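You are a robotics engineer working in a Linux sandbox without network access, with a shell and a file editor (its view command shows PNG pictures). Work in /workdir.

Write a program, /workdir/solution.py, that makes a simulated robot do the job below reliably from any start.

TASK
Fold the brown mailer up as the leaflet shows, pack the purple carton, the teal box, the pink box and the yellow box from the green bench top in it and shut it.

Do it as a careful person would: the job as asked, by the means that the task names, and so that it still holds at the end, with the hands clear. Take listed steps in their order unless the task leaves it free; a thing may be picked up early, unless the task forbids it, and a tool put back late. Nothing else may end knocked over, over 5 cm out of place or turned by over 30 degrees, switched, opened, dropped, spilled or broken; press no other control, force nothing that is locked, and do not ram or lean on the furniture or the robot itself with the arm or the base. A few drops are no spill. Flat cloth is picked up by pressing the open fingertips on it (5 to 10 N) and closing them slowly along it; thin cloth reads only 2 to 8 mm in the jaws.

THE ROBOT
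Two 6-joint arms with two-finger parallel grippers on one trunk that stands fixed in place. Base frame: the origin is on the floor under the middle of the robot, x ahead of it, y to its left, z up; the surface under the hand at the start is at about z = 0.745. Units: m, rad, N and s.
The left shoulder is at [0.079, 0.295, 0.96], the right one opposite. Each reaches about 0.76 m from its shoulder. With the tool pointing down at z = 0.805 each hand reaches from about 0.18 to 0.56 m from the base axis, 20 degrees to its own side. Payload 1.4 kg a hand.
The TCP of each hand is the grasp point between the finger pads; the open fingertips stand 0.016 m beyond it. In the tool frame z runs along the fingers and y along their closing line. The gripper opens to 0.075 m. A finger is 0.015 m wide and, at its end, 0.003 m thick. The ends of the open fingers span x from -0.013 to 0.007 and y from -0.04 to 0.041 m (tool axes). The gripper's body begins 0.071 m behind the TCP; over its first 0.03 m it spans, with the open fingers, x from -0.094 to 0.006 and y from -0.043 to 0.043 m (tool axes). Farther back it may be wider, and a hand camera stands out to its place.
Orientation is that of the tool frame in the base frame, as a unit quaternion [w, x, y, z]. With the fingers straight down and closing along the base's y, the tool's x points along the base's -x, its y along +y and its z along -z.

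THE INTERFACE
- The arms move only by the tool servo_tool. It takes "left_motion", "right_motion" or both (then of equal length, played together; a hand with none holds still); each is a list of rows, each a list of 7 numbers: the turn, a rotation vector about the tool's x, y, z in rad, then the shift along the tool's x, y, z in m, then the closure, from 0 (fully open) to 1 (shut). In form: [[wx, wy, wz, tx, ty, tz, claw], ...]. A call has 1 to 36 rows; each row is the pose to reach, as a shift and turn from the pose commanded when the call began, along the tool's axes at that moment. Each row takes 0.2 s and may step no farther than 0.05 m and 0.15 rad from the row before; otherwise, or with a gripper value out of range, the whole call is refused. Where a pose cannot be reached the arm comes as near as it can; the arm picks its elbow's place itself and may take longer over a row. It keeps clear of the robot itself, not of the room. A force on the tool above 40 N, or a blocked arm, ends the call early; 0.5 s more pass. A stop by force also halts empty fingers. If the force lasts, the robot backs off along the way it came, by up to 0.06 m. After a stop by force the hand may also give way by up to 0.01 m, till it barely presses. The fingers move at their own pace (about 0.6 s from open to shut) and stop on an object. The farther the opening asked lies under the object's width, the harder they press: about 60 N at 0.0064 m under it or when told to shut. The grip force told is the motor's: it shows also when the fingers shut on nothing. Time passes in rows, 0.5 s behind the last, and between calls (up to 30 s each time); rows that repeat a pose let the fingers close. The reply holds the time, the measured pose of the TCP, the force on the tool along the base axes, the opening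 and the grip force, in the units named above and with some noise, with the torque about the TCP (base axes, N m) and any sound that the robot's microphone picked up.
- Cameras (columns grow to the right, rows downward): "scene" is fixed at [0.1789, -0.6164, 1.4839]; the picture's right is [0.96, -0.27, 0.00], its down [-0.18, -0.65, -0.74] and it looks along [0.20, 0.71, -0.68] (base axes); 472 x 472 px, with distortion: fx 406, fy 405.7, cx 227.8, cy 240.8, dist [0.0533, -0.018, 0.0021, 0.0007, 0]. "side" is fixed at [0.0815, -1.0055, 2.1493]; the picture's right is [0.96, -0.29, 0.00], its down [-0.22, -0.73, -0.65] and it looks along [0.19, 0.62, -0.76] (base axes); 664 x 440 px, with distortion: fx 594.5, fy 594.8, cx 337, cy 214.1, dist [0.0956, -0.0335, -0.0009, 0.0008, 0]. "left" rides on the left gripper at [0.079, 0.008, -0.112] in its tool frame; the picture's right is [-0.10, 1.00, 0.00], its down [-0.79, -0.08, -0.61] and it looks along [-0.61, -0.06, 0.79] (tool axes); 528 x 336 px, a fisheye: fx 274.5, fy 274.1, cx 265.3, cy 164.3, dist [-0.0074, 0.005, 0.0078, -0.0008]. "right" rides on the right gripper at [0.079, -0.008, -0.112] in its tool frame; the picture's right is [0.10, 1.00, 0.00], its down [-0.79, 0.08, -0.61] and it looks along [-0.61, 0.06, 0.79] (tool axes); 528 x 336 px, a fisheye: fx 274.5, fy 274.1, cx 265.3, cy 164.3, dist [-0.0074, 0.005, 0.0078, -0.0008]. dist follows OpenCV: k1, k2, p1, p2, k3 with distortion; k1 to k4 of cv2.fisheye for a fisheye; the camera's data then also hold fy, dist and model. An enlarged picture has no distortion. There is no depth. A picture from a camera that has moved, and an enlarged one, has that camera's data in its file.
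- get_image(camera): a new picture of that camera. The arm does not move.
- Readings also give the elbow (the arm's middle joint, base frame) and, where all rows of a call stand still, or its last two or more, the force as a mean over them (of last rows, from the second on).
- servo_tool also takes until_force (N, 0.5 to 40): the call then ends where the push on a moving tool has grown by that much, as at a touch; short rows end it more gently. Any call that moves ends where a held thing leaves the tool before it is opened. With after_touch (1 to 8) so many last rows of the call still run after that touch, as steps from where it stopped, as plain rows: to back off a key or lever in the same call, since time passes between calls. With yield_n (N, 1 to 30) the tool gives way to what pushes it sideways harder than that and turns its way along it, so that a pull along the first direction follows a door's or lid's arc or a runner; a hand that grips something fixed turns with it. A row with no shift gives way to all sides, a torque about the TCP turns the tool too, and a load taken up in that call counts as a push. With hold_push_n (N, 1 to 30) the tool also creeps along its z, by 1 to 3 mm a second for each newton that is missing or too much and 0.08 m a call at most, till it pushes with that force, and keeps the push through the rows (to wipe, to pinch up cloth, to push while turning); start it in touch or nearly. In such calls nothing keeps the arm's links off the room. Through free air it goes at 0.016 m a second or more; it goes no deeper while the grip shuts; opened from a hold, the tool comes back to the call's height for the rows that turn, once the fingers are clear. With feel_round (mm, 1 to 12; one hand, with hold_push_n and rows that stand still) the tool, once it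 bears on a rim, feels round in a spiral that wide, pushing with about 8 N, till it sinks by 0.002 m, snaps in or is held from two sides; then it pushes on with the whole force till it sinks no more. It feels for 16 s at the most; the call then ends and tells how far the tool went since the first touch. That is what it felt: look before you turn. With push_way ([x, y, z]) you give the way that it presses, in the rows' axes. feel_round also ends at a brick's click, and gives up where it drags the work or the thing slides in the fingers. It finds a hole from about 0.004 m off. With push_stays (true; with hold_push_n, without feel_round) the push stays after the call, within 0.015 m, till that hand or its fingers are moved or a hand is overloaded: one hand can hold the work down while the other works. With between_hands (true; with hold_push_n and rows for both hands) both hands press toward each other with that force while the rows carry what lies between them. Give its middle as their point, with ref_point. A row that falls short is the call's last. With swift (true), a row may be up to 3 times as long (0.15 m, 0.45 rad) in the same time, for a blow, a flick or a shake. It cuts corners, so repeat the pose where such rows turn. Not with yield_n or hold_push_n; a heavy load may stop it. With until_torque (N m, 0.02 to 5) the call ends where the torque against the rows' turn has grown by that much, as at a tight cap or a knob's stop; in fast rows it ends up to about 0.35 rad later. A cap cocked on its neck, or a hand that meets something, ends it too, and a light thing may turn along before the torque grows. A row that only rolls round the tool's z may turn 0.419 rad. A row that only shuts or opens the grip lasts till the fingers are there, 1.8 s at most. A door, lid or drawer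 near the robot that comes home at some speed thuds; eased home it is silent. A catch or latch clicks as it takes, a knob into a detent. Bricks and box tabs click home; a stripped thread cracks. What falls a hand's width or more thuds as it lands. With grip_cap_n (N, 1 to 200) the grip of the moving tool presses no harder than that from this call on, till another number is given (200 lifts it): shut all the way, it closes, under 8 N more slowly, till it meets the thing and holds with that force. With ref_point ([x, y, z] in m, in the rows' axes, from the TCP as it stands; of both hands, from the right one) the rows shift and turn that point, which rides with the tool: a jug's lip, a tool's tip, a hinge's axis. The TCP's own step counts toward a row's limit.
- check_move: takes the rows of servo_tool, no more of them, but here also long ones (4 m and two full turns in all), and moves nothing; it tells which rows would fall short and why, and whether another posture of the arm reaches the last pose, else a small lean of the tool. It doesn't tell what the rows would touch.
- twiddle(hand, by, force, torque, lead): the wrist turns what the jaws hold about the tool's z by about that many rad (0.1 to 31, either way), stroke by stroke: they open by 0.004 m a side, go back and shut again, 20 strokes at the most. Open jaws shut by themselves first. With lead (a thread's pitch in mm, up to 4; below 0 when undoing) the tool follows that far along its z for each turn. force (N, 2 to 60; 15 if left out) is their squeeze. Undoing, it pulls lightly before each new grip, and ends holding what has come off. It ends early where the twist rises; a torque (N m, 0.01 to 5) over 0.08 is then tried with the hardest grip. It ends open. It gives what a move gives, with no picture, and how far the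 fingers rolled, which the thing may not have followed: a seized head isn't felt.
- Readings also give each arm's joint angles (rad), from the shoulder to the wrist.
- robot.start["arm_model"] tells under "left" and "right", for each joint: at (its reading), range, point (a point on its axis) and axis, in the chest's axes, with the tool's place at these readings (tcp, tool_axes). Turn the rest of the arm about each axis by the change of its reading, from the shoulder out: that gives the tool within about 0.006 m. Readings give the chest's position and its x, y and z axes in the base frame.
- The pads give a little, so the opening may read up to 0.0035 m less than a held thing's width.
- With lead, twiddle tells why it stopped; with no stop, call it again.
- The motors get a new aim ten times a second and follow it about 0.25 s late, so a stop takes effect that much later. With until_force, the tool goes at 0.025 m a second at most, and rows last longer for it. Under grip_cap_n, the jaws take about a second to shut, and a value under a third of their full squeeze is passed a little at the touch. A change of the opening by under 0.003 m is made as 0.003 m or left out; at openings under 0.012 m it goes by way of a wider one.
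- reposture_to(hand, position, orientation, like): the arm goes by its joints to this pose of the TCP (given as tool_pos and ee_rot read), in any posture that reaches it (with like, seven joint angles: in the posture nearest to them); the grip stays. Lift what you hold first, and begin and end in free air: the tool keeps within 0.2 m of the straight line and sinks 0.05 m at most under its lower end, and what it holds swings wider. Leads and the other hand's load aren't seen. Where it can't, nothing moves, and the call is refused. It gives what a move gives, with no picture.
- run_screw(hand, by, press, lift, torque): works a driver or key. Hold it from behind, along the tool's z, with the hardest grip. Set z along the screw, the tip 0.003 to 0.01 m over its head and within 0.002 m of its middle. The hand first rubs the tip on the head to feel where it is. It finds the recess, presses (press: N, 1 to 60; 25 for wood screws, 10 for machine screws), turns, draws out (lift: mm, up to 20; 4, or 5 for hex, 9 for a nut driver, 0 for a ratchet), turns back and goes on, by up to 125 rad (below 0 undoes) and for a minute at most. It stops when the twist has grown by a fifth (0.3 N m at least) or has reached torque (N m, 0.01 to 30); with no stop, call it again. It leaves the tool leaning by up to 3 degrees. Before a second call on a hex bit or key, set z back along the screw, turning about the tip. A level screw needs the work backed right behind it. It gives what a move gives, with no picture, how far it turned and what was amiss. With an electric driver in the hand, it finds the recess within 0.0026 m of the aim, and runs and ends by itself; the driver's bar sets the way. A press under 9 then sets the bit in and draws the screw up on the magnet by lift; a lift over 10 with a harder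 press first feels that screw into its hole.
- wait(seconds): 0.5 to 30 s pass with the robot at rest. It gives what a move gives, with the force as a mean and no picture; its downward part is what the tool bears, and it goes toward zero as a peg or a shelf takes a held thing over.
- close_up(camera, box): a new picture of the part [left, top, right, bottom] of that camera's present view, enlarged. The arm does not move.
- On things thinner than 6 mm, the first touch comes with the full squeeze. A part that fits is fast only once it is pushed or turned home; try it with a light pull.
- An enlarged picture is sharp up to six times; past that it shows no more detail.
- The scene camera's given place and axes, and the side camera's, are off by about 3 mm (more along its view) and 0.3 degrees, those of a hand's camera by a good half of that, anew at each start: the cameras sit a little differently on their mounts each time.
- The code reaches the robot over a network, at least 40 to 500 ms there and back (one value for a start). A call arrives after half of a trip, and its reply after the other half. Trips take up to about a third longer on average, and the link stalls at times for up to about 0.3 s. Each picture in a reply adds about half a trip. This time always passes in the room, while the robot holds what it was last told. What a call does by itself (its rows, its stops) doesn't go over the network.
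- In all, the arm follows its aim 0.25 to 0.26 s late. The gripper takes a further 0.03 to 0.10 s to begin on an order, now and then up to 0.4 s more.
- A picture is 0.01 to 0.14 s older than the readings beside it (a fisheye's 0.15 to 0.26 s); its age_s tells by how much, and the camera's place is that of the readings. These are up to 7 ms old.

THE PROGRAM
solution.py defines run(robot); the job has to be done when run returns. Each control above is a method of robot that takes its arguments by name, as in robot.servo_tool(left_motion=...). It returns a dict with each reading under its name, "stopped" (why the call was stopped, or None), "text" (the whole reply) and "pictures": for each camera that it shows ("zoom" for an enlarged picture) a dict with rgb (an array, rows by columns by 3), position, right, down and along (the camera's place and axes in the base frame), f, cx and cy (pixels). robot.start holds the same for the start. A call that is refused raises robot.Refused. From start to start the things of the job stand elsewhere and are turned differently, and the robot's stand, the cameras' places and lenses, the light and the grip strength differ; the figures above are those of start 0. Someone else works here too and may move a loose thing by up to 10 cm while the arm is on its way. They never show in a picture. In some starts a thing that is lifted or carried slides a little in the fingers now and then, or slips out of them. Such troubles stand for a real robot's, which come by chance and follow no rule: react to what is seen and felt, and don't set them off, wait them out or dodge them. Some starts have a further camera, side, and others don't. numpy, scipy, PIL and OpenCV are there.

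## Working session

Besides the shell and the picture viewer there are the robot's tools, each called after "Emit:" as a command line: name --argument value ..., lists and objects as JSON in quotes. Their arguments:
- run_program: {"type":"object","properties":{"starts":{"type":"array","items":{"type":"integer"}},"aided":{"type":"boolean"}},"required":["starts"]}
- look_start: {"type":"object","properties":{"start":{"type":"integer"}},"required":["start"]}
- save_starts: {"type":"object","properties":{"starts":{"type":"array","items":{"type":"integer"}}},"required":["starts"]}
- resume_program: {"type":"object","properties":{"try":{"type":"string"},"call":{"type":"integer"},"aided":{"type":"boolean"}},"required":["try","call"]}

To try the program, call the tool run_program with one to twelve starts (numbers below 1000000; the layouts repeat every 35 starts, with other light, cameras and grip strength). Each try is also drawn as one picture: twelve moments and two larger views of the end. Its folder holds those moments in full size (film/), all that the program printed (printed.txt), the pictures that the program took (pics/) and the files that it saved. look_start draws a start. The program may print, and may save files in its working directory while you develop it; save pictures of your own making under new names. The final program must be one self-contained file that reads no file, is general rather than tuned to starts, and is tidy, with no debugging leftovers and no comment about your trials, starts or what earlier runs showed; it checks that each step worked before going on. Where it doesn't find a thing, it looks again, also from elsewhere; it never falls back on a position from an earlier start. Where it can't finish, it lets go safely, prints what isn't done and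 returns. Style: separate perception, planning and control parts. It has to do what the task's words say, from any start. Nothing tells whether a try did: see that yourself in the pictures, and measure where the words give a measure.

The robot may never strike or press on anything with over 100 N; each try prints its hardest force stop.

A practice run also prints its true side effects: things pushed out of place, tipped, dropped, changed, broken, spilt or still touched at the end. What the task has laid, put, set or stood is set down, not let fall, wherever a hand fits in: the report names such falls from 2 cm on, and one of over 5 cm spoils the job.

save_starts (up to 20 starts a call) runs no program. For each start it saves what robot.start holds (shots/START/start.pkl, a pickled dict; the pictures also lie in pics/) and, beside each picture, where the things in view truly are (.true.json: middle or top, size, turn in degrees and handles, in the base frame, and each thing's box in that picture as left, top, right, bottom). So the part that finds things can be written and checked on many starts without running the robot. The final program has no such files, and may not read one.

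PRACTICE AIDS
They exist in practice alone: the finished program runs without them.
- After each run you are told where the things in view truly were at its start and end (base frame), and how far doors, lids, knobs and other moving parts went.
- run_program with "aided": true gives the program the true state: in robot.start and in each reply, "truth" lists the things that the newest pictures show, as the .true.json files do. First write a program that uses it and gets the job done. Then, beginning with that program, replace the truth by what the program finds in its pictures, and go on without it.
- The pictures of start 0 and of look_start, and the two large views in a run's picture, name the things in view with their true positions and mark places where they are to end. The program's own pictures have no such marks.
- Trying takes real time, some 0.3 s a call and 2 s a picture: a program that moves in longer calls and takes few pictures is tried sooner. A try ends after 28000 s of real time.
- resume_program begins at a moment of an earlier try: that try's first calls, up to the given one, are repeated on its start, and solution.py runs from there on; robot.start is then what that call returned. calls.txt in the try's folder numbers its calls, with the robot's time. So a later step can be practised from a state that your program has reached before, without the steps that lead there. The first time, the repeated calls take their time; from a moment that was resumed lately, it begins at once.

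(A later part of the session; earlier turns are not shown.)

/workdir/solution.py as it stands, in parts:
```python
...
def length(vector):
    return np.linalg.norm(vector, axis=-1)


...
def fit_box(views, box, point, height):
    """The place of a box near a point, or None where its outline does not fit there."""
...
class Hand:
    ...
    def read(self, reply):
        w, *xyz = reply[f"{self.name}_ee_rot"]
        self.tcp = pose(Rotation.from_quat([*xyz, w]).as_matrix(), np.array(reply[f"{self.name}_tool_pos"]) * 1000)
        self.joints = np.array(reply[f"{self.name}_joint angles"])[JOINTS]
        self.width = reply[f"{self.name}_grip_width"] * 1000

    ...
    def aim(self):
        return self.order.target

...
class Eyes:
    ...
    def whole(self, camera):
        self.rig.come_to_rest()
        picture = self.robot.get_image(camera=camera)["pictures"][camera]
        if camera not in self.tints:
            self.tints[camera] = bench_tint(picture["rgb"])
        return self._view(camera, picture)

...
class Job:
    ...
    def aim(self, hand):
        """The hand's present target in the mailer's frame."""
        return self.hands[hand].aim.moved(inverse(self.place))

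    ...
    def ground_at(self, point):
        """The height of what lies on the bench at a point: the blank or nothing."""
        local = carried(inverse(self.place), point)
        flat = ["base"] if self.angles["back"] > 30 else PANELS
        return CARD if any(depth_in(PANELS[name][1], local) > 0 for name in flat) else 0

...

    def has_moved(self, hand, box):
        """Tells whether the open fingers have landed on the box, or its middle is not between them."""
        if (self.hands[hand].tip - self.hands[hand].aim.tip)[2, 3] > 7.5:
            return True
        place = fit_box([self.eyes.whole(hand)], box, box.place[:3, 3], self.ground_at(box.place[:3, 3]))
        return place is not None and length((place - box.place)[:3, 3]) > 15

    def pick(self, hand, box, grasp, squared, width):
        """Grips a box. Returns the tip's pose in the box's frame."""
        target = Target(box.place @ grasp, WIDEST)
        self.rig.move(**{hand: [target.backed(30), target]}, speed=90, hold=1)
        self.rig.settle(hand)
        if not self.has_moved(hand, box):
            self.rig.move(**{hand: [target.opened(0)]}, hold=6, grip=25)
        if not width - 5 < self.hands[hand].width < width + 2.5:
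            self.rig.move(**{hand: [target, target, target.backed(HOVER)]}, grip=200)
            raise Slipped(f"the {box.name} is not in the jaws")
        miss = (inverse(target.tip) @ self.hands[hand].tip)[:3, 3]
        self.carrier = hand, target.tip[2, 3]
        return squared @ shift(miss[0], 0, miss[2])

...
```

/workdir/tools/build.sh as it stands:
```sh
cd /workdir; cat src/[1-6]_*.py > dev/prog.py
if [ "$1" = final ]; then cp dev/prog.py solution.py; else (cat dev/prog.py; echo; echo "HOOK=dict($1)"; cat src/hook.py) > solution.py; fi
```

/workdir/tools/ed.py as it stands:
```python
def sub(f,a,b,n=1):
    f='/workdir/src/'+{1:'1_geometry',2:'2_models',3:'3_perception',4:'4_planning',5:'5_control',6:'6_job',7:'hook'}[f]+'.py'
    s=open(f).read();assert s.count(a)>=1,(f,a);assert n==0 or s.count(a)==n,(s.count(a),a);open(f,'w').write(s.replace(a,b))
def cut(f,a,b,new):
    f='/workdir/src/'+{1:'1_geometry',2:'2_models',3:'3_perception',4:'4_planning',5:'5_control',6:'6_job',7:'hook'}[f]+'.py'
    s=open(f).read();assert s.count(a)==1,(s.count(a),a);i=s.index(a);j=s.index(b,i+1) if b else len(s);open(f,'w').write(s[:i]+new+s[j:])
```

```bash
cd /workdir; for r in runs/084_*; do echo $r; grep -E 'JAWS|!!|== END' $r/log.txt | cut -c1-250; done
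```

```text
runs/084_start30
#83 96s JAWS yellow False seen (2 0 1) true (-4 3 2) 
#93 114s JAWS pink False seen (2 -0 1) true (-1 3 180) 
#104 136s JAWS purple True seen [] true (1 1 1) !! MOVED
#105 137s !! PRINT Trying again: the purple carton is not in the jaws.
#118 154s JAWS purple False seen (1 0 0) true (-0 1 1) 
#129 177s JAWS purple False seen (0 0 -179) true (-3 1 1) 
#142 202s JAWS teal False seen (1 0 -1) true (-0 -1 0) 
#153 223s JAWS teal False seen (2 0 180) true (-3 3 1) 
#269 481s LOOK fold_ears d(-0.4 -1.1 -1.0) f=80/90 b=65/65 Lfe=105/92 Lbe=94/87 mis 0.012 0.5s !! OFF
#386 704s JAWS purple False seen (-3 -1 -179) true (2 -1 -179) 
#416 754s JAWS teal False seen (-2 1 -180) true (6 -1 -179) 
#440 792s JAWS pink False seen (-2 1 -180) true (4 -1 -0) 
#470 838s JAWS yellow False seen (-2 -1 179) true (3 -0 -180) 
#546 964s !! left hand out of reach, approached as far as the arm can: row 1 (row 1: the arm can't take that pose from this posture; short by 0.0 m and 0.07 rad)
#549 969s !! stopped in row 8 (right hand): the held thing left the tool; the commanded pose is now the measured one
#562 989s == END  {'Louter': 90, 'Ltop': 82, 'Lfe': 90, 'Linner': 98, 'Lbe': 90, 'f': 89, 'b': 91, 'Lwing': 103, 'lid': 91, 'Rfe': 90, 'Rinner': 101, 'Rtop': 78, 'Router': 90, 'Rbe': 90, 'tuck': 88, 'Rwing': 103}
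runs/084_start49
#82 94s JAWS yellow False seen (0 -2 -1) true (-0 3 -179) 
#99 136s JAWS pink False seen (-3 -1 -1) true (-5 0 -0) 
#112 159s JAWS purple False seen (2 1 1) true (-1 1 1) 
#125 184s JAWS purple False seen (1 1 179) true (-1 1 -0) 
#139 209s JAWS teal False seen (3 0 0) true (1 2 -179) 
#151 232s JAWS teal False seen (-0 -0 2) true (-1 1 180) 
#294 531s LOOK fold_ears d(-0.9 -0.2 -0.3) f=82/90 b=64/64 Lfe=100/90 Lbe=87/88 mis 0.003 0.5s !! OFF
#425 772s JAWS purple False seen (-0 -0 -180) true (1 1 -180) 
#458 823s JAWS teal False seen (1 -2 -176) true (6 -0 1) 
#482 862s JAWS pink False seen (-1 -1 1) true (4 1 -180) 
#513 909s JAWS yellow False seen (-1 -0 177) true (2 1 -179) 
#596 1050s == END  {'Rfe': 90, 'Rtop': 77, 'Router': 90, 'Rinner': 102, 'Rbe': 90, 'f': 89, 'b': 91, 'Rwing': 103, 'Lfe': 90, 'lid': 91, 'Linner': 95, 'Ltop': 84, 'Louter': 90, 'Lbe': 90, 'Lwing': 103, 'tuck': 88}
```

View /workdir/runs/084_start30/film.png

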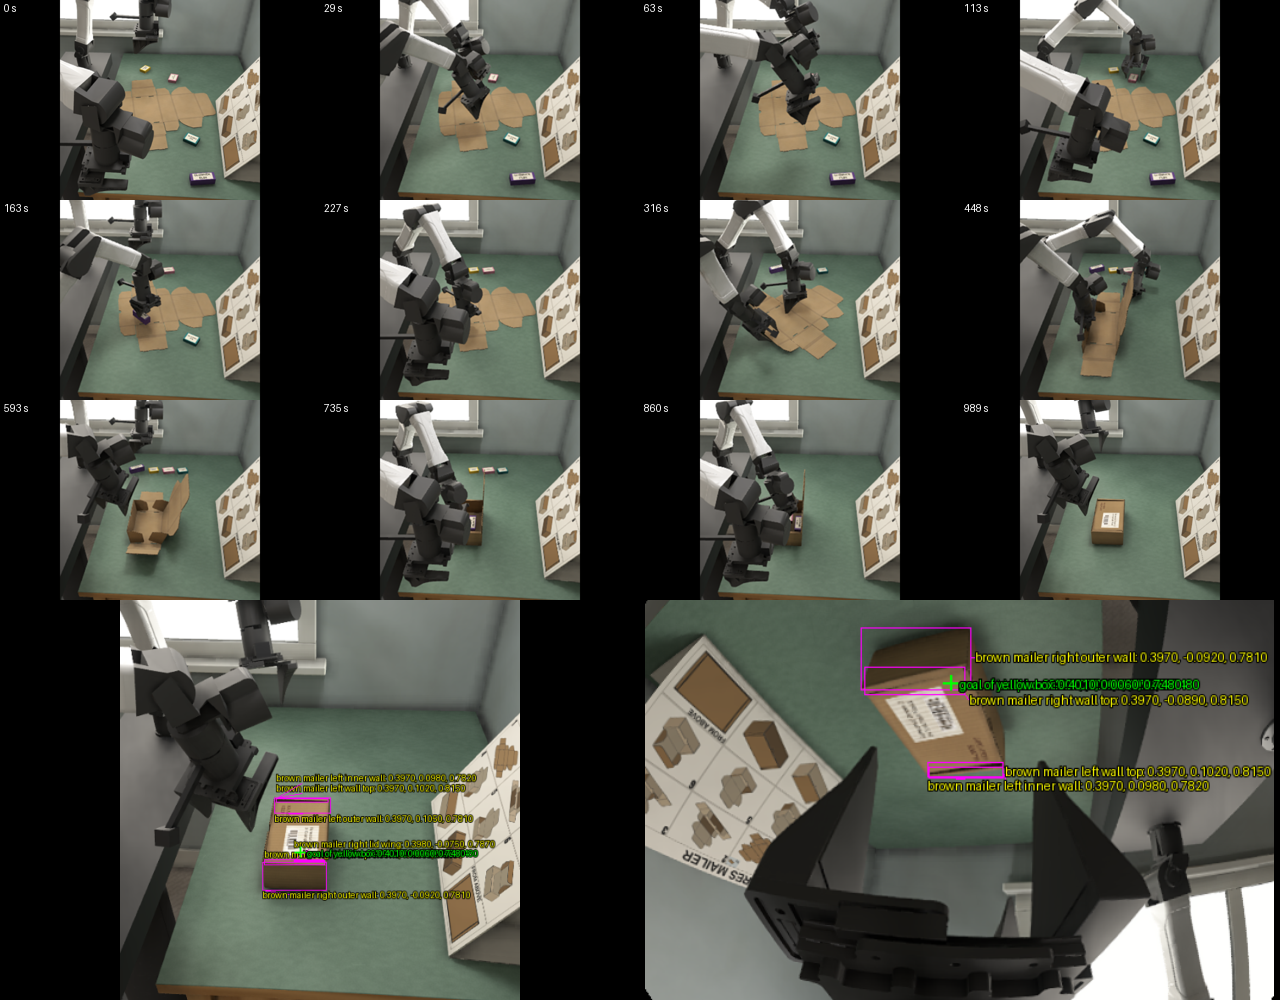

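```bash
cd /workdir; grep -E '^#(10[0-5]|11[5-9]) ' runs/084_start30/log.txt | cut -c1-160
```

```text
#101 131s BOX purple True (602 -244 8) d(-1.2 -1.0 -1.0) 
#102 134s transfer r(394 146 11)e(-2 1 3) | 
#103 135s transfer r(394 146 11)e(-1 -4 -9) | 
#104 136s transfer r(394 146 11)e(-0 8 9) | 
#104 136s JAWS purple True seen [] true (1 1 1) !! MOVED
#105 137s transfer r(392 128 94)e(0 3 -1) | 
#105 137s !! PRINT Trying again: the purple carton is not in the jaws.
#115 152s transfer r(394 147 11)e(3 6 7) | 
#118 154s JAWS purple False seen (1 0 0) true (-0 1 1) 
#119 159s transfer r(394 147 11)e(3 3 6)w26.8 | pu(594 -247 14 -81 0)
```

```bash
cd /workdir; cat > /tmp/e1.py <<'EOF'
import sys; sys.path.insert(0,'tools')
from ed import *
cut(6,'    def has_moved(self','    def pick(self','''    def has_moved(self, hand, box):
        """Tells whether the box's middle is no longer between the open fingers, or they have landed on it."""
        place = fit_box([self.eyes.whole(hand)], box, box.place[:3, 3], self.ground_at(box.place[:3, 3]))
        if place is None:
            return (self.hands[hand].tip - self.hands[hand].aim.tip)[2, 3] > 7.5
        return length((place - box.place)[:3, 3]) > 15

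''')
EOF
python3 /tmp/e1.py; sh tools/build.sh "fix=0"; python3 -c "import ast;ast.parse(open('solution.py').read())"
```

```text
(no output)
```

Emit:
run_program --starts '[42,54,40,41,56,60,36,37,38,39,43,44]' --aided true

```text
start 42: the program ran to its end; ended at 1125 s after 623 calls; force stops 0; side effects: none; picture: runs/085_start42/film.png
truly, at the start (base frame, m): brown mailer middle [0.436, 0.059, 0.746], turned -104.0 degrees; purple carton middle [0.679, -0.209, 0.759], turned -124.0 degrees; brown mailer inside top [0.439, 0.058, 0.748], turned -104.0 degrees; teal box middle [0.552, -0.23, 0.753], turned -134.0 degrees; pink box middle [0.373, 0.38, 0.753], turned 81.0 degrees; yellow box middle [0.361, 0.295, 0.753], turned 167.0 degrees; brown mailer front wall middle [0.346, 0.081, 0.746], turned to 0.0 degrees (shut 90.0, open 0.0); brown mailer left front ear middle [0.376, 0.199, 0.746], turned to -0.0 degrees (shut 90.0, open 0.0); brown mailer left outer wall middle [0.468, 0.187, 0.746], turned to -0.0 degrees (shut 90.0, open 0.0); brown mailer right front ear middle [0.317, -0.037, 0.746], turned to -0.0 degrees (shut 90.0, open 0.0); brown mailer left wall top middle [0.477, 0.223, 0.746], turned to 0.0 degrees (shut 90.0, open 0.0); brown mailer left inner wall middle [0.486, 0.259, 0.746], turned to 0.0 degrees (shut 90.0, open 0.0); brown mailer right outer wall middle [0.403, -0.07, 0.746], turned to -0.0 degrees (shut 90.0, open 0.0); brown mailer back wall middle [0.526, 0.036, 0.746], turned to -0.0 degrees (shut 90.0, open 0.0); brown mailer right inner wall middle [0.385, -0.142, 0.746], turned to 0.0 degrees (shut 90.0, open 0.0); brown mailer left back ear middle [0.554, 0.154, 0.746], turned to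 0.0 degrees (shut 90.0, open 0.0)
truly, at the end (base frame, m): brown mailer middle [0.411, 0.008, 0.746], turned -91.0 degrees; purple carton middle [0.454, 0.008, 0.762], turned 179.0 degrees; brown mailer inside top [0.415, 0.008, 0.748], turned -91.0 degrees; teal box middle [0.393, 0.008, 0.756], turned -91.0 degrees; pink box middle [0.398, 0.051, 0.756], turned 89.0 degrees; yellow box middle [0.397, -0.035, 0.756], turned -94.0 degrees; brown mailer right wall top middle [0.41, -0.087, 0.815], turned to 80.0 degrees (shut 90.0, open 0.0); brown mailer left wall top middle [0.412, 0.103, 0.815], turned to 85.6 degrees (shut 90.0, open 0.0); brown mailer right front ear middle [0.377, -0.087, 0.78], turned to 89.5 degrees (shut 90.0, open 0.0); brown mailer right outer wall middle [0.41, -0.091, 0.781], turned to 89.7 degrees (shut 90.0, open 0.0); brown mailer right lid wing middle [0.411, -0.073, 0.787], turned to 103.1 degrees (shut 90.0, open 0.0); brown mailer right inner wall middle [0.41, -0.084, 0.782], turned to 99.3 degrees (shut 90.0, open 0.0); brown mailer left front ear middle [0.379, 0.103, 0.78], turned to 89.6 degrees (shut 90.0, open 0.0); brown mailer left outer wall middle [0.412, 0.106, 0.781], turned to 89.6 degrees (shut 90.0, open 0.0); brown mailer left inner wall middle [0.412, 0.099, 0.782], turned to 93.8 degrees (shut 90.0, open 0.0); brown mailer left lid wing middle [0.413, 0.089, 0.788], turned to 103.2 degrees (shut 90.0, open 0.0)
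truly, parts that move: brown mailer front wall turns from 90 (shut) to 0 (open) degrees: 0 at the start, 0 to 137 on the way, 89.2 at the end; brown mailer left front ear turns from 90 (shut) to 0 (open) degrees: -0 at the start, -4.6 to 165.7 on the way, 89.6 at the end; brown mailer left outer wall turns from 90 (shut) to 0 (open) degrees: -0 at the start, -0 to 90.4 on the way, 89.6 at the end; brown mailer right front ear turns from 90 (shut) to 0 (open) degrees: -0 at the start, -4.6 to 161.5 on the way, 89.5 at the end; brown mailer left wall top turns from 90 (shut) to 0 (open) degrees: 0 at the start, 0 to 99.2 on the way, 85.6 at the end; brown mailer left inner wall turns from 90 (shut) to 0 (open) degrees: 0 at the start, -0.1 to 106.7 on the way, 93.8 at the end; brown mailer right outer wall turns from 90 (shut) to 0 (open) degrees: -0 at the start, -0 to 91.4 on the way, 89.7 at the end; brown mailer back wall turns from 90 (shut) to 0 (open) degrees: -0 at the start, -0.8 to 137.6 on the way, 91.1 at the end

start 54: the program ran to its end; ended at 1276 s after 696 calls; force stops 0; side effects: none; picture: runs/085_start54/film.png
truly, at the start (base frame, m): brown mailer middle [0.434, -0.046, 0.746], turned -60.0 degrees; purple carton middle [0.734, -0.324, 0.759], turned -156.0 degrees; brown mailer inside top [0.438, -0.044, 0.748], turned -60.0 degrees; teal box middle [0.646, -0.239, 0.753], turned -98.0 degrees; pink box middle [0.555, 0.272, 0.753], turned -33.0 degrees; yellow box middle [0.373, 0.295, 0.753], turned 22.0 degrees; brown mailer right front ear middle [0.415, -0.197, 0.746], turned to -0.0 degrees (shut 90.0, open 0.0); brown mailer front wall middle [0.354, -0.092, 0.746], turned to 0.0 degrees (shut 90.0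, open 0.0); brown mailer right outer wall middle [0.5, -0.161, 0.746], turned to -0.0 degrees (shut 90.0, open 0.0); brown mailer right wall top middle [0.519, -0.193, 0.746], turned to 0.0 degrees (shut 90.0, open 0.0); brown mailer left front ear middle [0.294, 0.014, 0.746], turned to -0.0 degrees (shut 90.0, open 0.0); brown mailer left inner wall middle [0.332, 0.133, 0.746], turned to 0.0 degrees (shut 90.0, open 0.0); brown mailer left wall top middle [0.35, 0.102, 0.746], turned to 0.0 degrees (shut 90.0, open 0.0); brown mailer right inner wall middle [0.537, -0.225, 0.746], turned to 0.0 degrees (shut 90.0, open 0.0); brown mailer left outer wall middle [0.368, 0.069, 0.746], turned to -0.0 degrees (shut 90.0, open 0.0); brown mailer right back ear middle [0.574, -0.105, 0.746], turned to 0.0 degrees (shut 90.0, open 0.0)
truly, at the end (base frame, m): brown mailer middle [0.418, 0.001, 0.746], turned -87.0 degrees; purple carton middle [0.46, 0.004, 0.762], turned -177.0 degrees; brown mailer inside top [0.422, 0.001, 0.748], turned -87.0 degrees; teal box middle [0.399, 0.002, 0.756], turned -88.0 degrees; pink box middle [0.4, 0.044, 0.756], turned -88.0 degrees; yellow box middle [0.406, -0.042, 0.756], turned 87.0 degrees; brown mailer right wall top middle [0.423, -0.094, 0.815], turned to 78.0 degrees (shut 90.0, open 0.0); brown mailer left wall top middle [0.413, 0.096, 0.815], turned to 86.4 degrees (shut 90.0, open 0.0); brown mailer right front ear middle [0.39, -0.096, 0.78], turned to 89.5 degrees (shut 90.0, open 0.0); brown mailer right outer wall middle [0.423, -0.097, 0.781], turned to 89.7 degrees (shut 90.0, open 0.0); brown mailer right lid wing middle [0.423, -0.08, 0.787], turned to 103.1 degrees (shut 90.0, open 0.0); brown mailer right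 inner wall middle [0.423, -0.09, 0.782], turned to 101.3 degrees (shut 90.0, open 0.0); brown mailer left front ear middle [0.38, 0.094, 0.78], turned to 89.5 degrees (shut 90.0, open 0.0); brown mailer left outer wall middle [0.413, 0.099, 0.781], turned to 89.6 degrees (shut 90.0, open 0.0); brown mailer left inner wall middle [0.413, 0.092, 0.781], turned to 93.0 degrees (shut 90.0, open 0.0); brown mailer left lid wing middle [0.415, 0.082, 0.788], turned to 103.2 degrees (shut 90.0, open 0.0)
truly, parts that move: brown mailer right front ear turns from 90 (shut) to 0 (open) degrees: -0 at the start, -7.2 to 159.6 on the way, 89.5 at the end; brown mailer front wall turns from 90 (shut) to 0 (open) degrees: 0 at the start, 0 to 138.4 on the way, 89.2 at the end; brown mailer right outer wall turns from 90 (shut) to 0 (open) degrees: -0 at the start, -0 to 91.6 on the way, 89.7 at the end; brown mailer right wall top turns from 90 (shut) to 0 (open) degrees: 0 at the start, 0 to 80.5 on the way, 78 at the end; brown mailer left front ear turns from 90 (shut) to 0 (open) degrees: -0 at the start, -7.2 to 162 on the way, 89.5 at the end; brown mailer left inner wall turns from 90 (shut) to 0 (open) degrees: 0 at the start, 0 to 109.4 on the way, 93 at the end; brown mailer left wall top turns from 90 (shut) to 0 (open) degrees: 0 at the start, 0 to 98.9 on the way, 86.4 at the end; brown mailer right inner wall turns from 90 (shut) to 0 (open) degrees: 0 at the start, 0 to 111 on the way, 101.3 at the end
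Trying again: the teal box is not in the jaws.
Trying again: the pink box could not be moved.

start 40: the program ran to its end; ended at 1053 s after 605 calls; force stops 0; side effects: none; picture: runs/085_start40/film.png
truly, at the start (base frame, m): brown mailer middle [0.291, 0.012, 0.746], turned -113.0 degrees; purple carton middle [0.361, -0.329, 0.759], turned -136.0 degrees; brown mailer inside top [0.295, 0.01, 0.748], turned -113.0 degrees; teal box middle [0.573, -0.226, 0.753], turned 80.0 degrees; pink box middle [0.333, 0.366, 0.753], turned -30.0 degrees; yellow box middle [0.245, 0.299, 0.753], turned -71.0 degrees; brown mailer left inner wall middle [0.371, 0.202, 0.746], turned to 0.0 degrees (shut 90.0, open 0.0); brown mailer right back ear middle [0.329, -0.136, 0.746], turned to 0.0 degrees (shut 90.0, open 0.0); brown mailer left wall top middle [0.357, 0.168, 0.746], turned to 0.0 degrees (shut 90.0, open 0.0); brown mailer left outer wall middle [0.343, 0.134, 0.746], turned to -0.0 degrees (shut 90.0, open 0.0); brown mailer right outer wall middle [0.24, -0.111, 0.746], turned to -0.0 degrees (shut 90.0, open 0.0); brown mailer right wall top middle [0.226, -0.145, 0.746], turned to 0.0 degrees (shut 90.0, open 0.0); brown mailer left front ear middle [0.254, 0.159, 0.746], turned to -0.0 degrees (shut 90.0, open 0.0); brown mailer right inner wall middle [0.212, -0.179, 0.746], turned to 0.0 degrees (shut 90.0, open 0.0); brown mailer right lid wing middle [0.419, -0.163, 0.746], turned to 0.0 degrees (shut 90.0, open 0.0); brown mailer back wall middle [0.377, -0.024, 0.746], turned to -0.0 degrees (shut 90.0, open 0.0)
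truly, at the end (base frame, m): brown mailer middle [0.408, 0.016, 0.746], turned -89.0 degrees; purple carton middle [0.45, 0.015, 0.762], turned -179.0 degrees; brown mailer inside top [0.412, 0.016, 0.748], turned -89.0 degrees; teal box middle [0.391, 0.015, 0.756], turned 91.0 degrees; pink box middle [0.394, 0.058, 0.756], turned -89.0 degrees; yellow box middle [0.392, -0.029, 0.756], turned 88.0 degrees; brown mailer right wall top middle [0.409, -0.079, 0.815], turned to 77.7 degrees (shut 90.0, open 0.0); brown mailer left wall top middle [0.406, 0.111, 0.815], turned to 81.8 degrees (shut 90.0, open 0.0); brown mailer right front ear middle [0.376, -0.08, 0.779], turned to 89.5 degrees (shut 90.0, open 0.0); brown mailer left front ear middle [0.373, 0.11, 0.779], turned to 89.5 degrees (shut 90.0, open 0.0); brown mailer right outer wall middle [0.409, -0.083, 0.781], turned to 89.7 degrees (shut 90.0, open 0.0); brown mailer right inner wall middle [0.409, -0.076, 0.782], turned to 101.6 degrees (shut 90.0, open 0.0); brown mailer right lid wing middle [0.41, -0.066, 0.787], turned to 103.1 degrees (shut 90.0, open 0.0); brown mailer left outer wall middle [0.406, 0.114, 0.781], turned to 89.7 degrees (shut 90.0, open 0.0); brown mailer left inner wall middle [0.406, 0.107, 0.782], turned to 97.5 degrees (shut 90.0, open 0.0); brown mailer left lid wing middle [0.408, 0.097, 0.788], turned to 103.2 degrees (shut 90.0, open 0.0)
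truly, parts that move: brown mailer left inner wall turns from 90 (shut) to 0 (open) degrees: 0 at the start, -0.1 to 104 on the way, 97.5 at the end; brown mailer right back ear turns from 90 (shut) to 0 (open) degrees: 0 at the start, -1 to 151.9 on the way, 89.5 at the end; brown mailer left wall top turns from 90 (shut) to 0 (open) degrees: 0 at the start, 0 to 98.5 on the way, 81.8 at the end; brown mailer left outer wall turns from 90 (shut) to 0 (open) degrees: -0 at the start, -0 to 90.4 on the way, 89.7 at the end; brown mailer right outer wall turns from 90 (shut) to 0 (open) degrees: -0 at the start, -0 to 91.6 on the way, 89.7 at the end; brown mailer right wall top turns from 90 (shut) to 0 (open) degrees: 0 at the start, 0 to 80.8 on the way, 77.7 at the end; brown mailer left front ear turns from 90 (shut) to 0 (open) degrees: -0 at the start, -5.3 to 163.6 on the way, 89.5 at the end; brown mailer right inner wall turns from 90 (shut) to 0 (open) degrees: 0 at the start, 0 to 105.2 on the way, 101.6 at the end
Trying again: the purple carton is not in the jaws.
Trying again: a pose is out of reach.

start 41: the program ran to its end; ended at 247 s after 177 calls; force stops 0; side effects: none; picture: runs/085_start41/film.png
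truly, at the start (base frame, m): brown mailer middle [0.369, 0.018, 0.746], turned -101.0 degrees; purple carton middle [0.338, -0.304, 0.759], turned 17.0 degrees; brown mailer inside top [0.372, 0.017, 0.748], turned -101.0 degrees; teal box middle [0.466, -0.234, 0.753], turned 161.0 degrees; pink box middle [0.258, 0.324, 0.753], turned 22.0 degrees; yellow box middle [0.547, 0.232, 0.753], turned -75.0 degrees; brown mailer left wall top middle [0.402, 0.185, 0.746], turned to 0.0 degrees (shut 90.0, open 0.0); brown mailer left outer wall middle [0.394, 0.148, 0.746], turned to -0.0 degrees (shut 90.0, open 0.0); brown mailer left front ear middle [0.302, 0.155, 0.746], turned to -0.0 degrees (shut 90.0, open 0.0); brown mailer left inner wall middle [0.409, 0.221, 0.746], turned to 0.0 degrees (shut 90.0, open 0.0); brown mailer right front ear middle [0.255, -0.083, 0.746], turned to -0.0 degrees (shut 90.0, open 0.0); brown mailer left back ear middle [0.482, 0.119, 0.746], turned to 0.0 degrees (shut 90.0, open 0.0); brown mailer right outer wall middle [0.343, -0.112, 0.746], turned to -0.0 degrees (shut 90.0, open 0.0); brown mailer right wall top middle [0.335, -0.149, 0.746], turned to 0.0 degrees (shut 90.0, open 0.0); brown mailer right inner wall middle [0.328, -0.185, 0.746], turned to 0.0 degrees (shut 90.0, open 0.0); brown mailer front wall middle [0.278, 0.036, 0.746], turned to 0.0 degrees (shut 90.0, open 0.0)
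truly, at the end (base frame, m): brown mailer middle [0.369, 0.018, 0.746], turned -101.0 degrees; purple carton middle [0.28, 0.443, 0.759], turned 122.0 degrees; brown mailer inside top [0.372, 0.017, 0.748], turned -101.0 degrees; teal box middle [0.466, -0.234, 0.753], turned 161.0 degrees; pink box middle [0.367, 0.442, 0.753], turned 109.0 degrees; yellow box middle [0.443, 0.446, 0.753], turned -73.0 degrees; brown mailer left inner wall middle [0.409, 0.221, 0.747], turned to -0.0 degrees (shut 90.0, open 0.0); brown mailer left front ear middle [0.302, 0.155, 0.747], turned to 0.0 degrees (shut 90.0, open 0.0); brown mailer right inner wall middle [0.328, -0.185, 0.747], turned to -0.0 degrees (shut 90.0, open 0.0); brown mailer left wall top middle [0.402, 0.185, 0.747], turned to -0.0 degrees (shut 90.0, open 0.0); brown mailer left outer wall middle [0.394, 0.148, 0.747], turned to 0.0 degrees (shut 90.0, open 0.0); brown mailer right wall top middle [0.335, -0.149, 0.747], turned to -0.0 degrees (shut 90.0, open 0.0); brown mailer right outer wall middle [0.343, -0.112, 0.747], turned to 0.0 degrees (shut 90.0, open 0.0); brown mailer right back ear middle [0.435, -0.119, 0.747], turned to 0.0 degrees (shut 90.0, open 0.0); brown mailer right front ear middle [0.255, -0.083, 0.747], turned to 0.0 degrees (shut 90.0, open 0.0); brown mailer left back ear middle [0.482, 0.119, 0.747], turned to 0.0 degrees (shut 90.0, open 0.0)
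truly, parts that move: brown mailer left wall top turns from 90 (shut) to 0 (open) degrees: 0 at the start, 0 to 0 on the way, -0 at the end; brown mailer left outer wall turns from 90 (shut) to 0 (open) degrees: -0 at the start, -0 to -0 on the way, 0 at the end; brown mailer left front ear turns from 90 (shut) to 0 (open) degrees: -0 at the start, -0 to -0 on the way, 0 at the end; brown mailer left inner wall turns from 90 (shut) to 0 (open) degrees: 0 at the start, 0 to 0 on the way, -0 at the end; brown mailer right front ear turns from 90 (shut) to 0 (open) degrees: -0 at the start, -0 to -0 on the way, 0 at the end; brown mailer left back ear turns from 90 (shut) to 0 (open) degrees: 0 at the start, 0 to 0 on the way, 0 at the end; brown mailer right outer wall turns from 90 (shut) to 0 (open) degrees: -0 at the start, -0 to -0 on the way, 0 at the end; brown mailer right wall top turns from 90 (shut) to 0 (open) degrees: 0 at the start, 0 to 0 on the way, -0 at the end
Trying again: an arm fell short.
Trying again: an arm fell short.
Stopped in clear the boxes out of the way: an arm fell short

start 56: the program ran to its end; ended at 966 s after 561 calls; force stops 0; side effects: none; picture: runs/085_start56/film.png
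truly, at the start (base frame, m): brown mailer middle [0.319, -0.107, 0.746], turned -91.0 degrees; purple carton middle [0.205, -0.401, 0.759], turned -131.0 degrees; brown mailer inside top [0.323, -0.108, 0.748], turned -91.0 degrees; teal box middle [0.469, -0.407, 0.753], turned -118.0 degrees; pink box middle [0.418, 0.184, 0.753], turned -13.0 degrees; yellow box middle [0.531, 0.131, 0.753], turned 114.0 degrees; brown mailer right inner wall middle [0.315, -0.314, 0.746], turned to 0.0 degrees (shut 90.0, open 0.0); brown mailer right wall top middle [0.316, -0.277, 0.746], turned to 0.0 degrees (shut 90.0, open 0.0); brown mailer left outer wall middle [0.322, 0.025, 0.746], turned to -0.0 degrees (shut 90.0, open 0.0); brown mailer left front ear middle [0.23, 0.016, 0.746], turned to -0.0 degrees (shut 90.0, open 0.0); brown mailer left wall top middle [0.323, 0.062, 0.746], turned to 0.0 degrees (shut 90.0, open 0.0); brown mailer right outer wall middle [0.317, -0.24, 0.746], turned to -0.0 degrees (shut 90.0, open 0.0); brown mailer left inner wall middle [0.323, 0.099, 0.746], turned to 0.0 degrees (shut 90.0, open 0.0); brown mailer right back ear middle [0.409, -0.231, 0.746], turned to 0.0 degrees (shut 90.0, open 0.0); brown mailer right front ear middle [0.225, -0.227, 0.746], turned to -0.0 degrees (shut 90.0, open 0.0); brown mailer left back ear middle [0.413, 0.012, 0.746], turned to 0.0 degrees (shut 90.0, open 0.0)
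truly, at the end (base frame, m): brown mailer middle [0.411, 0.006, 0.746], turned -88.0 degrees; purple carton middle [0.453, 0.012, 0.762], turned -178.0 degrees; brown mailer inside top [0.415, 0.006, 0.748], turned -88.0 degrees; teal box middle [0.389, 0.006, 0.756], turned -90.0 degrees; pink box middle [0.392, 0.049, 0.756], turned 90.0 degrees; yellow box middle [0.399, -0.04, 0.756], turned 87.0 degrees; brown mailer right wall top middle [0.414, -0.089, 0.815], turned to 78.8 degrees (shut 90.0, open 0.0); brown mailer left wall top middle [0.407, 0.101, 0.815], turned to 83.3 degrees (shut 90.0, open 0.0); brown mailer right front ear middle [0.381, -0.091, 0.78], turned to 89.5 degrees (shut 90.0, open 0.0); brown mailer left front ear middle [0.374, 0.099, 0.78], turned to 89.5 degrees (shut 90.0, open 0.0); brown mailer right outer wall middle [0.415, -0.093, 0.781], turned to 89.7 degrees (shut 90.0, open 0.0); brown mailer right lid wing middle [0.415, -0.076, 0.787], turned to 103.1 degrees (shut 90.0, open 0.0); brown mailer right inner wall middle [0.414, -0.086, 0.782], turned to 100.5 degrees (shut 90.0, open 0.0); brown mailer left outer wall middle [0.407, 0.104, 0.781], turned to 89.6 degrees (shut 90.0, open 0.0); brown mailer left inner wall middle [0.407, 0.097, 0.782], turned to 96.1 degrees (shut 90.0, open 0.0); brown mailer left lid wing middle [0.409, 0.087, 0.788], turned to 103.2 degrees (shut 90.0, open 0.0)
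truly, parts that move: brown mailer right inner wall turns from 90 (shut) to 0 (open) degrees: 0 at the start, 0 to 110.7 on the way, 100.5 at the end; brown mailer right wall top turns from 90 (shut) to 0 (open) degrees: 0 at the start, 0 to 82.2 on the way, 78.8 at the end; brown mailer left outer wall turns from 90 (shut) to 0 (open) degrees: -0 at the start, -0.3 to 90.4 on the way, 89.6 at the end; brown mailer left front ear turns from 90 (shut) to 0 (open) degrees: -0 at the start, -4.6 to 160.4 on the way, 89.5 at the end; brown mailer left wall top turns from 90 (shut) to 0 (open) degrees: 0 at the start, 0 to 99 on the way, 83.3 at the end; brown mailer right outer wall turns from 90 (shut) to 0 (open) degrees: -0 at the start, -0 to 91.9 on the way, 89.7 at the end; brown mailer left inner wall turns from 90 (shut) to 0 (open) degrees: 0 at the start, -0.1 to 108.2 on the way, 96.1 at the end; brown mailer right back ear turns from 90 (shut) to 0 (open) degrees: 0 at the start, -1.1 to 155.7 on the way, 89.5 at the end

start 60: the program ran to its end; ended at 1056 s after 610 calls; force stops 1, the hardest at 40 N; side effects: none; picture: runs/085_start60/film.png
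truly, at the start (base frame, m): brown mailer middle [0.355, 0.199, 0.746], turned -163.0 degrees; purple carton middle [0.537, -0.166, 0.759], turned -20.0 degrees; brown mailer inside top [0.356, 0.196, 0.748], turned -163.0 degrees; teal box middle [0.204, -0.155, 0.753], turned 143.0 degrees; pink box middle [0.234, 0.367, 0.753], turned -16.0 degrees; yellow box middle [0.338, 0.476, 0.753], turned 75.0 degrees; brown mailer right lid wing middle [0.301, -0.01, 0.746], turned to 0.0 degrees (shut 90.0, open 0.0); brown mailer right back ear middle [0.266, 0.076, 0.746], turned to 0.0 degrees (shut 90.0, open 0.0); brown mailer front wall middle [0.328, 0.288, 0.746], turned to 0.0 degrees (shut 90.0, open 0.0); brown mailer lid middle [0.409, 0.023, 0.746], turned to -0.0 degrees (shut 90.0, open 0.0); brown mailer back wall middle [0.382, 0.11, 0.746], turned to -0.0 degrees (shut 90.0, open 0.0); brown mailer right outer wall middle [0.228, 0.161, 0.746], turned to -0.0 degrees (shut 90.0, open 0.0); brown mailer right front ear middle [0.212, 0.252, 0.746], turned to -0.0 degrees (shut 90.0, open 0.0); brown mailer right wall top middle [0.193, 0.15, 0.746], turned to -0.0 degrees (shut 90.0, open 0.0); brown mailer left front ear middle [0.444, 0.322, 0.746], turned to -0.0 degrees (shut 90.0, open 0.0); brown mailer right inner wall middle [0.157, 0.139, 0.746], turned to -0.0 degrees (shut 90.0, open 0.0)
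truly, at the end (base frame, m): brown mailer middle [0.405, 0.011, 0.746], turned -90.0 degrees; purple carton middle [0.446, 0.008, 0.762], turned 178.0 degrees; brown mailer inside top [0.409, 0.011, 0.748], turned -90.0 degrees; teal box middle [0.384, 0.01, 0.756], turned 89.0 degrees; pink box middle [0.389, 0.053, 0.756], turned -91.0 degrees; yellow box middle [0.389, -0.032, 0.756], turned 85.0 degrees; brown mailer right wall top middle [0.405, -0.084, 0.815], turned to 77.1 degrees (shut 90.0, open 0.0); brown mailer left wall top middle [0.405, 0.106, 0.815], turned to 82.1 degrees (shut 90.0, open 0.0); brown mailer right front ear middle [0.372, -0.085, 0.78], turned to 89.5 degrees (shut 90.0, open 0.0); brown mailer left front ear middle [0.371, 0.106, 0.78], turned to 89.5 degrees (shut 90.0, open 0.0); brown mailer right outer wall middle [0.405, -0.088, 0.781], turned to 89.7 degrees (shut 90.0, open 0.0); brown mailer right lid wing middle [0.406, -0.071, 0.787], turned to 103.1 degrees (shut 90.0, open 0.0); brown mailer right inner wall middle [0.405, -0.081, 0.783], turned to 102.1 degrees (shut 90.0, open 0.0); brown mailer left outer wall middle [0.405, 0.109, 0.781], turned to 89.6 degrees (shut 90.0, open 0.0); brown mailer left inner wall middle [0.405, 0.102, 0.782], turned to 97.2 degrees (shut 90.0, open 0.0); brown mailer left lid wing middle [0.406, 0.092, 0.788], turned to 103.2 degrees (shut 90.0, open 0.0)
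truly, parts that move: brown mailer right lid wing turns from 90 (shut) to 0 (open) degrees: 0 at the start, -0.2 to 172 on the way, 103.1 at the end; brown mailer right back ear turns from 90 (shut) to 0 (open) degrees: 0 at the start, -1.3 to 155.4 on the way, 89.6 at the end; brown mailer front wall turns from 90 (shut) to 0 (open) degrees: 0 at the start, 0 to 137.8 on the way, 89.2 at the end; brown mailer lid turns from 90 (shut) to 0 (open) degrees: -0 at the start, -3.2 to 91.2 on the way, 91.2 at the end; brown mailer back wall turns from 90 (shut) to 0 (open) degrees: -0 at the start, -0.7 to 136 on the way, 91.1 at the end; brown mailer right outer wall turns from 90 (shut) to 0 (open) degrees: -0 at the start, -0 to 92 on the way, 89.7 at the end; brown mailer right front ear turns from 90 (shut) to 0 (open) degrees: -0 at the start, -5.9 to 160 on the way, 89.5 at the end; brown mailer right wall top turns from 90 (shut) to 0 (open) degrees: -0 at the start, -0 to 80.1 on the way, 77.1 at the end
Trying again: the pink box is not in the jaws.
Trying again: stopped in row 2 (left hand): the force on the tool passed its limit at 40 N (the readings are from after the stop); the commanded pose is now the measured one.

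start 36: the program ran to its end; ended at 955 s after 552 calls; force stops 0; side effects: none; picture: runs/085_start36/film.png
truly, at the start (base frame, m): brown mailer middle [0.339, 0.056, 0.746], turned -81.0 degrees; purple carton middle [0.51, -0.233, 0.759], turned 2.0 degrees; brown mailer inside top [0.343, 0.056, 0.748], turned -81.0 degrees; teal box middle [0.408, -0.24, 0.753], turned -2.0 degrees; pink box middle [0.496, 0.334, 0.753], turned 79.0 degrees; yellow box middle [0.388, 0.398, 0.753], turned 115.0 degrees; brown mailer right front ear middle [0.269, -0.079, 0.746], turned to -0.0 degrees (shut 90.0, open 0.0); brown mailer left outer wall middle [0.318, 0.186, 0.746], turned to -0.0 degrees (shut 90.0, open 0.0); brown mailer left front ear middle [0.229, 0.16, 0.746], turned to -0.0 degrees (shut 90.0, open 0.0); brown mailer left wall top middle [0.311, 0.223, 0.746], turned to 0.0 degrees (shut 90.0, open 0.0); brown mailer right outer wall middle [0.361, -0.075, 0.746], turned to -0.0 degrees (shut 90.0, open 0.0); brown mailer left inner wall middle [0.305, 0.26, 0.746], turned to 0.0 degrees (shut 90.0, open 0.0); brown mailer right wall top middle [0.367, -0.112, 0.746], turned to 0.0 degrees (shut 90.0, open 0.0); brown mailer front wall middle [0.248, 0.041, 0.746], turned to 0.0 degrees (shut 90.0, open 0.0); brown mailer left back ear middle [0.41, 0.19, 0.746], turned to 0.0 degrees (shut 90.0, open 0.0); brown mailer right inner wall middle [0.373, -0.148, 0.746], turned to 0.0 degrees (shut 90.0, open 0.0)
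truly, at the end (base frame, m): brown mailer middle [0.411, 0.006, 0.746], turned -87.0 degrees; purple carton middle [0.454, 0.009, 0.762], turned 2.0 degrees; brown mailer inside top [0.415, 0.006, 0.748], turned -87.0 degrees; teal box middle [0.391, 0.005, 0.756], turned 89.0 degrees; pink box middle [0.395, 0.049, 0.756], turned 91.0 degrees; yellow box middle [0.396, -0.035, 0.756], turned 89.0 degrees; brown mailer right wall top middle [0.416, -0.089, 0.815], turned to 77.7 degrees (shut 90.0, open 0.0); brown mailer left wall top middle [0.407, 0.101, 0.815], turned to 85.3 degrees (shut 90.0, open 0.0); brown mailer right front ear middle [0.383, -0.091, 0.78], turned to 89.5 degrees (shut 90.0, open 0.0); brown mailer left front ear middle [0.374, 0.099, 0.78], turned to 89.5 degrees (shut 90.0, open 0.0); brown mailer right outer wall middle [0.416, -0.093, 0.781], turned to 89.7 degrees (shut 90.0, open 0.0); brown mailer right lid wing middle [0.416, -0.075, 0.787], turned to 103.1 degrees (shut 90.0, open 0.0); brown mailer right inner wall middle [0.416, -0.086, 0.782], turned to 101.6 degrees (shut 90.0, open 0.0); brown mailer left outer wall middle [0.407, 0.104, 0.781], turned to 89.6 degrees (shut 90.0, open 0.0); brown mailer left inner wall middle [0.407, 0.097, 0.782], turned to 94.1 degrees (shut 90.0, open 0.0); brown mailer left lid wing middle [0.409, 0.087, 0.788], turned to 103.2 degrees (shut 90.0, open 0.0)
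truly, parts that move: brown mailer right front ear turns from 90 (shut) to 0 (open) degrees: -0 at the start, -7.3 to 165 on the way, 89.5 at the end; brown mailer left outer wall turns from 90 (shut) to 0 (open) degrees: -0 at the start, -0 to 90.4 on the way, 89.6 at the end; brown mailer left front ear turns from 90 (shut) to 0 (open) degrees: -0 at the start, -7.3 to 165.4 on the way, 89.5 at the end; brown mailer left wall top turns from 90 (shut) to 0 (open) degrees: 0 at the start, 0 to 98.8 on the way, 85.3 at the end; brown mailer right outer wall turns from 90 (shut) to 0 (open) degrees: -0 at the start, -0 to 91.4 on the way, 89.7 at the end; brown mailer left inner wall turns from 90 (shut) to 0 (open) degrees: 0 at the start, 0 to 107.7 on the way, 94.1 at the end; brown mailer right wall top turns from 90 (shut) to 0 (open) degrees: 0 at the start, 0 to 80.1 on the way, 77.7 at the end; brown mailer front wall turns from 90 (shut) to 0 (open) degrees: 0 at the start, 0 to 138.5 on the way, 89.2 at the end

start 37: the program ran to its end; ended at 1114 s after 615 calls; force stops 0; side effects: none; picture: runs/085_start37/film.png
truly, at the start (base frame, m): brown mailer middle [0.45, 0.015, 0.746], turned -126.0 degrees; purple carton middle [0.369, -0.334, 0.759], turned -63.0 degrees; brown mailer inside top [0.453, 0.012, 0.748], turned -126.0 degrees; teal box middle [0.542, -0.313, 0.753], turned 151.0 degrees; pink box middle [0.561, 0.277, 0.753], turned 75.0 degrees; yellow box middle [0.357, 0.287, 0.753], turned 78.0 degrees; brown mailer front wall middle [0.375, 0.069, 0.746], turned to 0.0 degrees (shut 90.0, open 0.0); brown mailer right wall top middle [0.35, -0.122, 0.746], turned to 0.0 degrees (shut 90.0, open 0.0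); brown mailer right outer wall middle [0.372, -0.092, 0.746], turned to -0.0 degrees (shut 90.0, open 0.0); brown mailer right inner wall middle [0.328, -0.152, 0.746], turned to 0.0 degrees (shut 90.0, open 0.0); brown mailer right front ear middle [0.305, -0.029, 0.746], turned to -0.0 degrees (shut 90.0, open 0.0); brown mailer left front ear middle [0.447, 0.167, 0.746], turned to -0.0 degrees (shut 90.0, open 0.0); brown mailer right back ear middle [0.453, -0.137, 0.746], turned to 0.0 degrees (shut 90.0, open 0.0); brown mailer left outer wall middle [0.528, 0.122, 0.746], turned to -0.0 degrees (shut 90.0, open 0.0); brown mailer left wall top middle [0.55, 0.152, 0.746], turned to 0.0 degrees (shut 90.0, open 0.0); brown mailer back wall middle [0.525, -0.04, 0.746], turned to -0.0 degrees (shut 90.0, open 0.0)
truly, at the end (base frame, m): brown mailer middle [0.408, 0.009, 0.746], turned -89.0 degrees; purple carton middle [0.45, 0.012, 0.762], turned -179.0 degrees; brown mailer inside top [0.412, 0.009, 0.748], turned -89.0 degrees; teal box middle [0.392, 0.008, 0.756], turned 91.0 degrees; pink box middle [0.393, 0.051, 0.756], turned 91.0 degrees; yellow box middle [0.397, -0.034, 0.756], turned 86.0 degrees; brown mailer right wall top middle [0.41, -0.086, 0.815], turned to 77.9 degrees (shut 90.0, open 0.0); brown mailer left wall top middle [0.405, 0.104, 0.815], turned to 84.7 degrees (shut 90.0, open 0.0); brown mailer right front ear middle [0.377, -0.087, 0.78], turned to 89.6 degrees (shut 90.0, open 0.0); brown mailer right outer wall middle [0.41, -0.089, 0.781], turned to 89.7 degrees (shut 90.0, open 0.0); brown mailer right lid wing middle [0.411, -0.072, 0.787], turned to 103.1 degrees (shut 90.0, open 0.0); brown mailer right inner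 wall middle [0.41, -0.082, 0.782], turned to 101.4 degrees (shut 90.0, open 0.0); brown mailer left front ear middle [0.372, 0.103, 0.78], turned to 89.5 degrees (shut 90.0, open 0.0); brown mailer left outer wall middle [0.405, 0.107, 0.781], turned to 89.6 degrees (shut 90.0, open 0.0); brown mailer left inner wall middle [0.405, 0.1, 0.782], turned to 94.6 degrees (shut 90.0, open 0.0); brown mailer left lid wing middle [0.407, 0.09, 0.788], turned to 103.2 degrees (shut 90.0, open 0.0)
truly, parts that move: brown mailer front wall turns from 90 (shut) to 0 (open) degrees: 0 at the start, 0 to 136.4 on the way, 89.2 at the end; brown mailer right wall top turns from 90 (shut) to 0 (open) degrees: 0 at the start, 0 to 80.5 on the way, 77.9 at the end; brown mailer right outer wall turns from 90 (shut) to 0 (open) degrees: -0 at the start, -0.5 to 92.2 on the way, 89.7 at the end; brown mailer right inner wall turns from 90 (shut) to 0 (open) degrees: 0 at the start, 0 to 111 on the way, 101.4 at the end; brown mailer right front ear turns from 90 (shut) to 0 (open) degrees: -0 at the start, -3.7 to 162 on the way, 89.6 at the end; brown mailer left front ear turns from 90 (shut) to 0 (open) degrees: -0 at the start, -3.7 to 160 on the way, 89.5 at the end; brown mailer right back ear turns from 90 (shut) to 0 (open) degrees: 0 at the start, -1.1 to 150.2 on the way, 89.5 at the end; brown mailer left outer wall turns from 90 (shut) to 0 (open) degrees: -0 at the start, -0.2 to 90.4 on the way, 89.6 at the end
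Trying again: the pink box is not in the jaws.

start 38: the program ran to its end; ended at 962 s after 552 calls; force stops 0; side effects: none; picture: runs/085_start38/film.png
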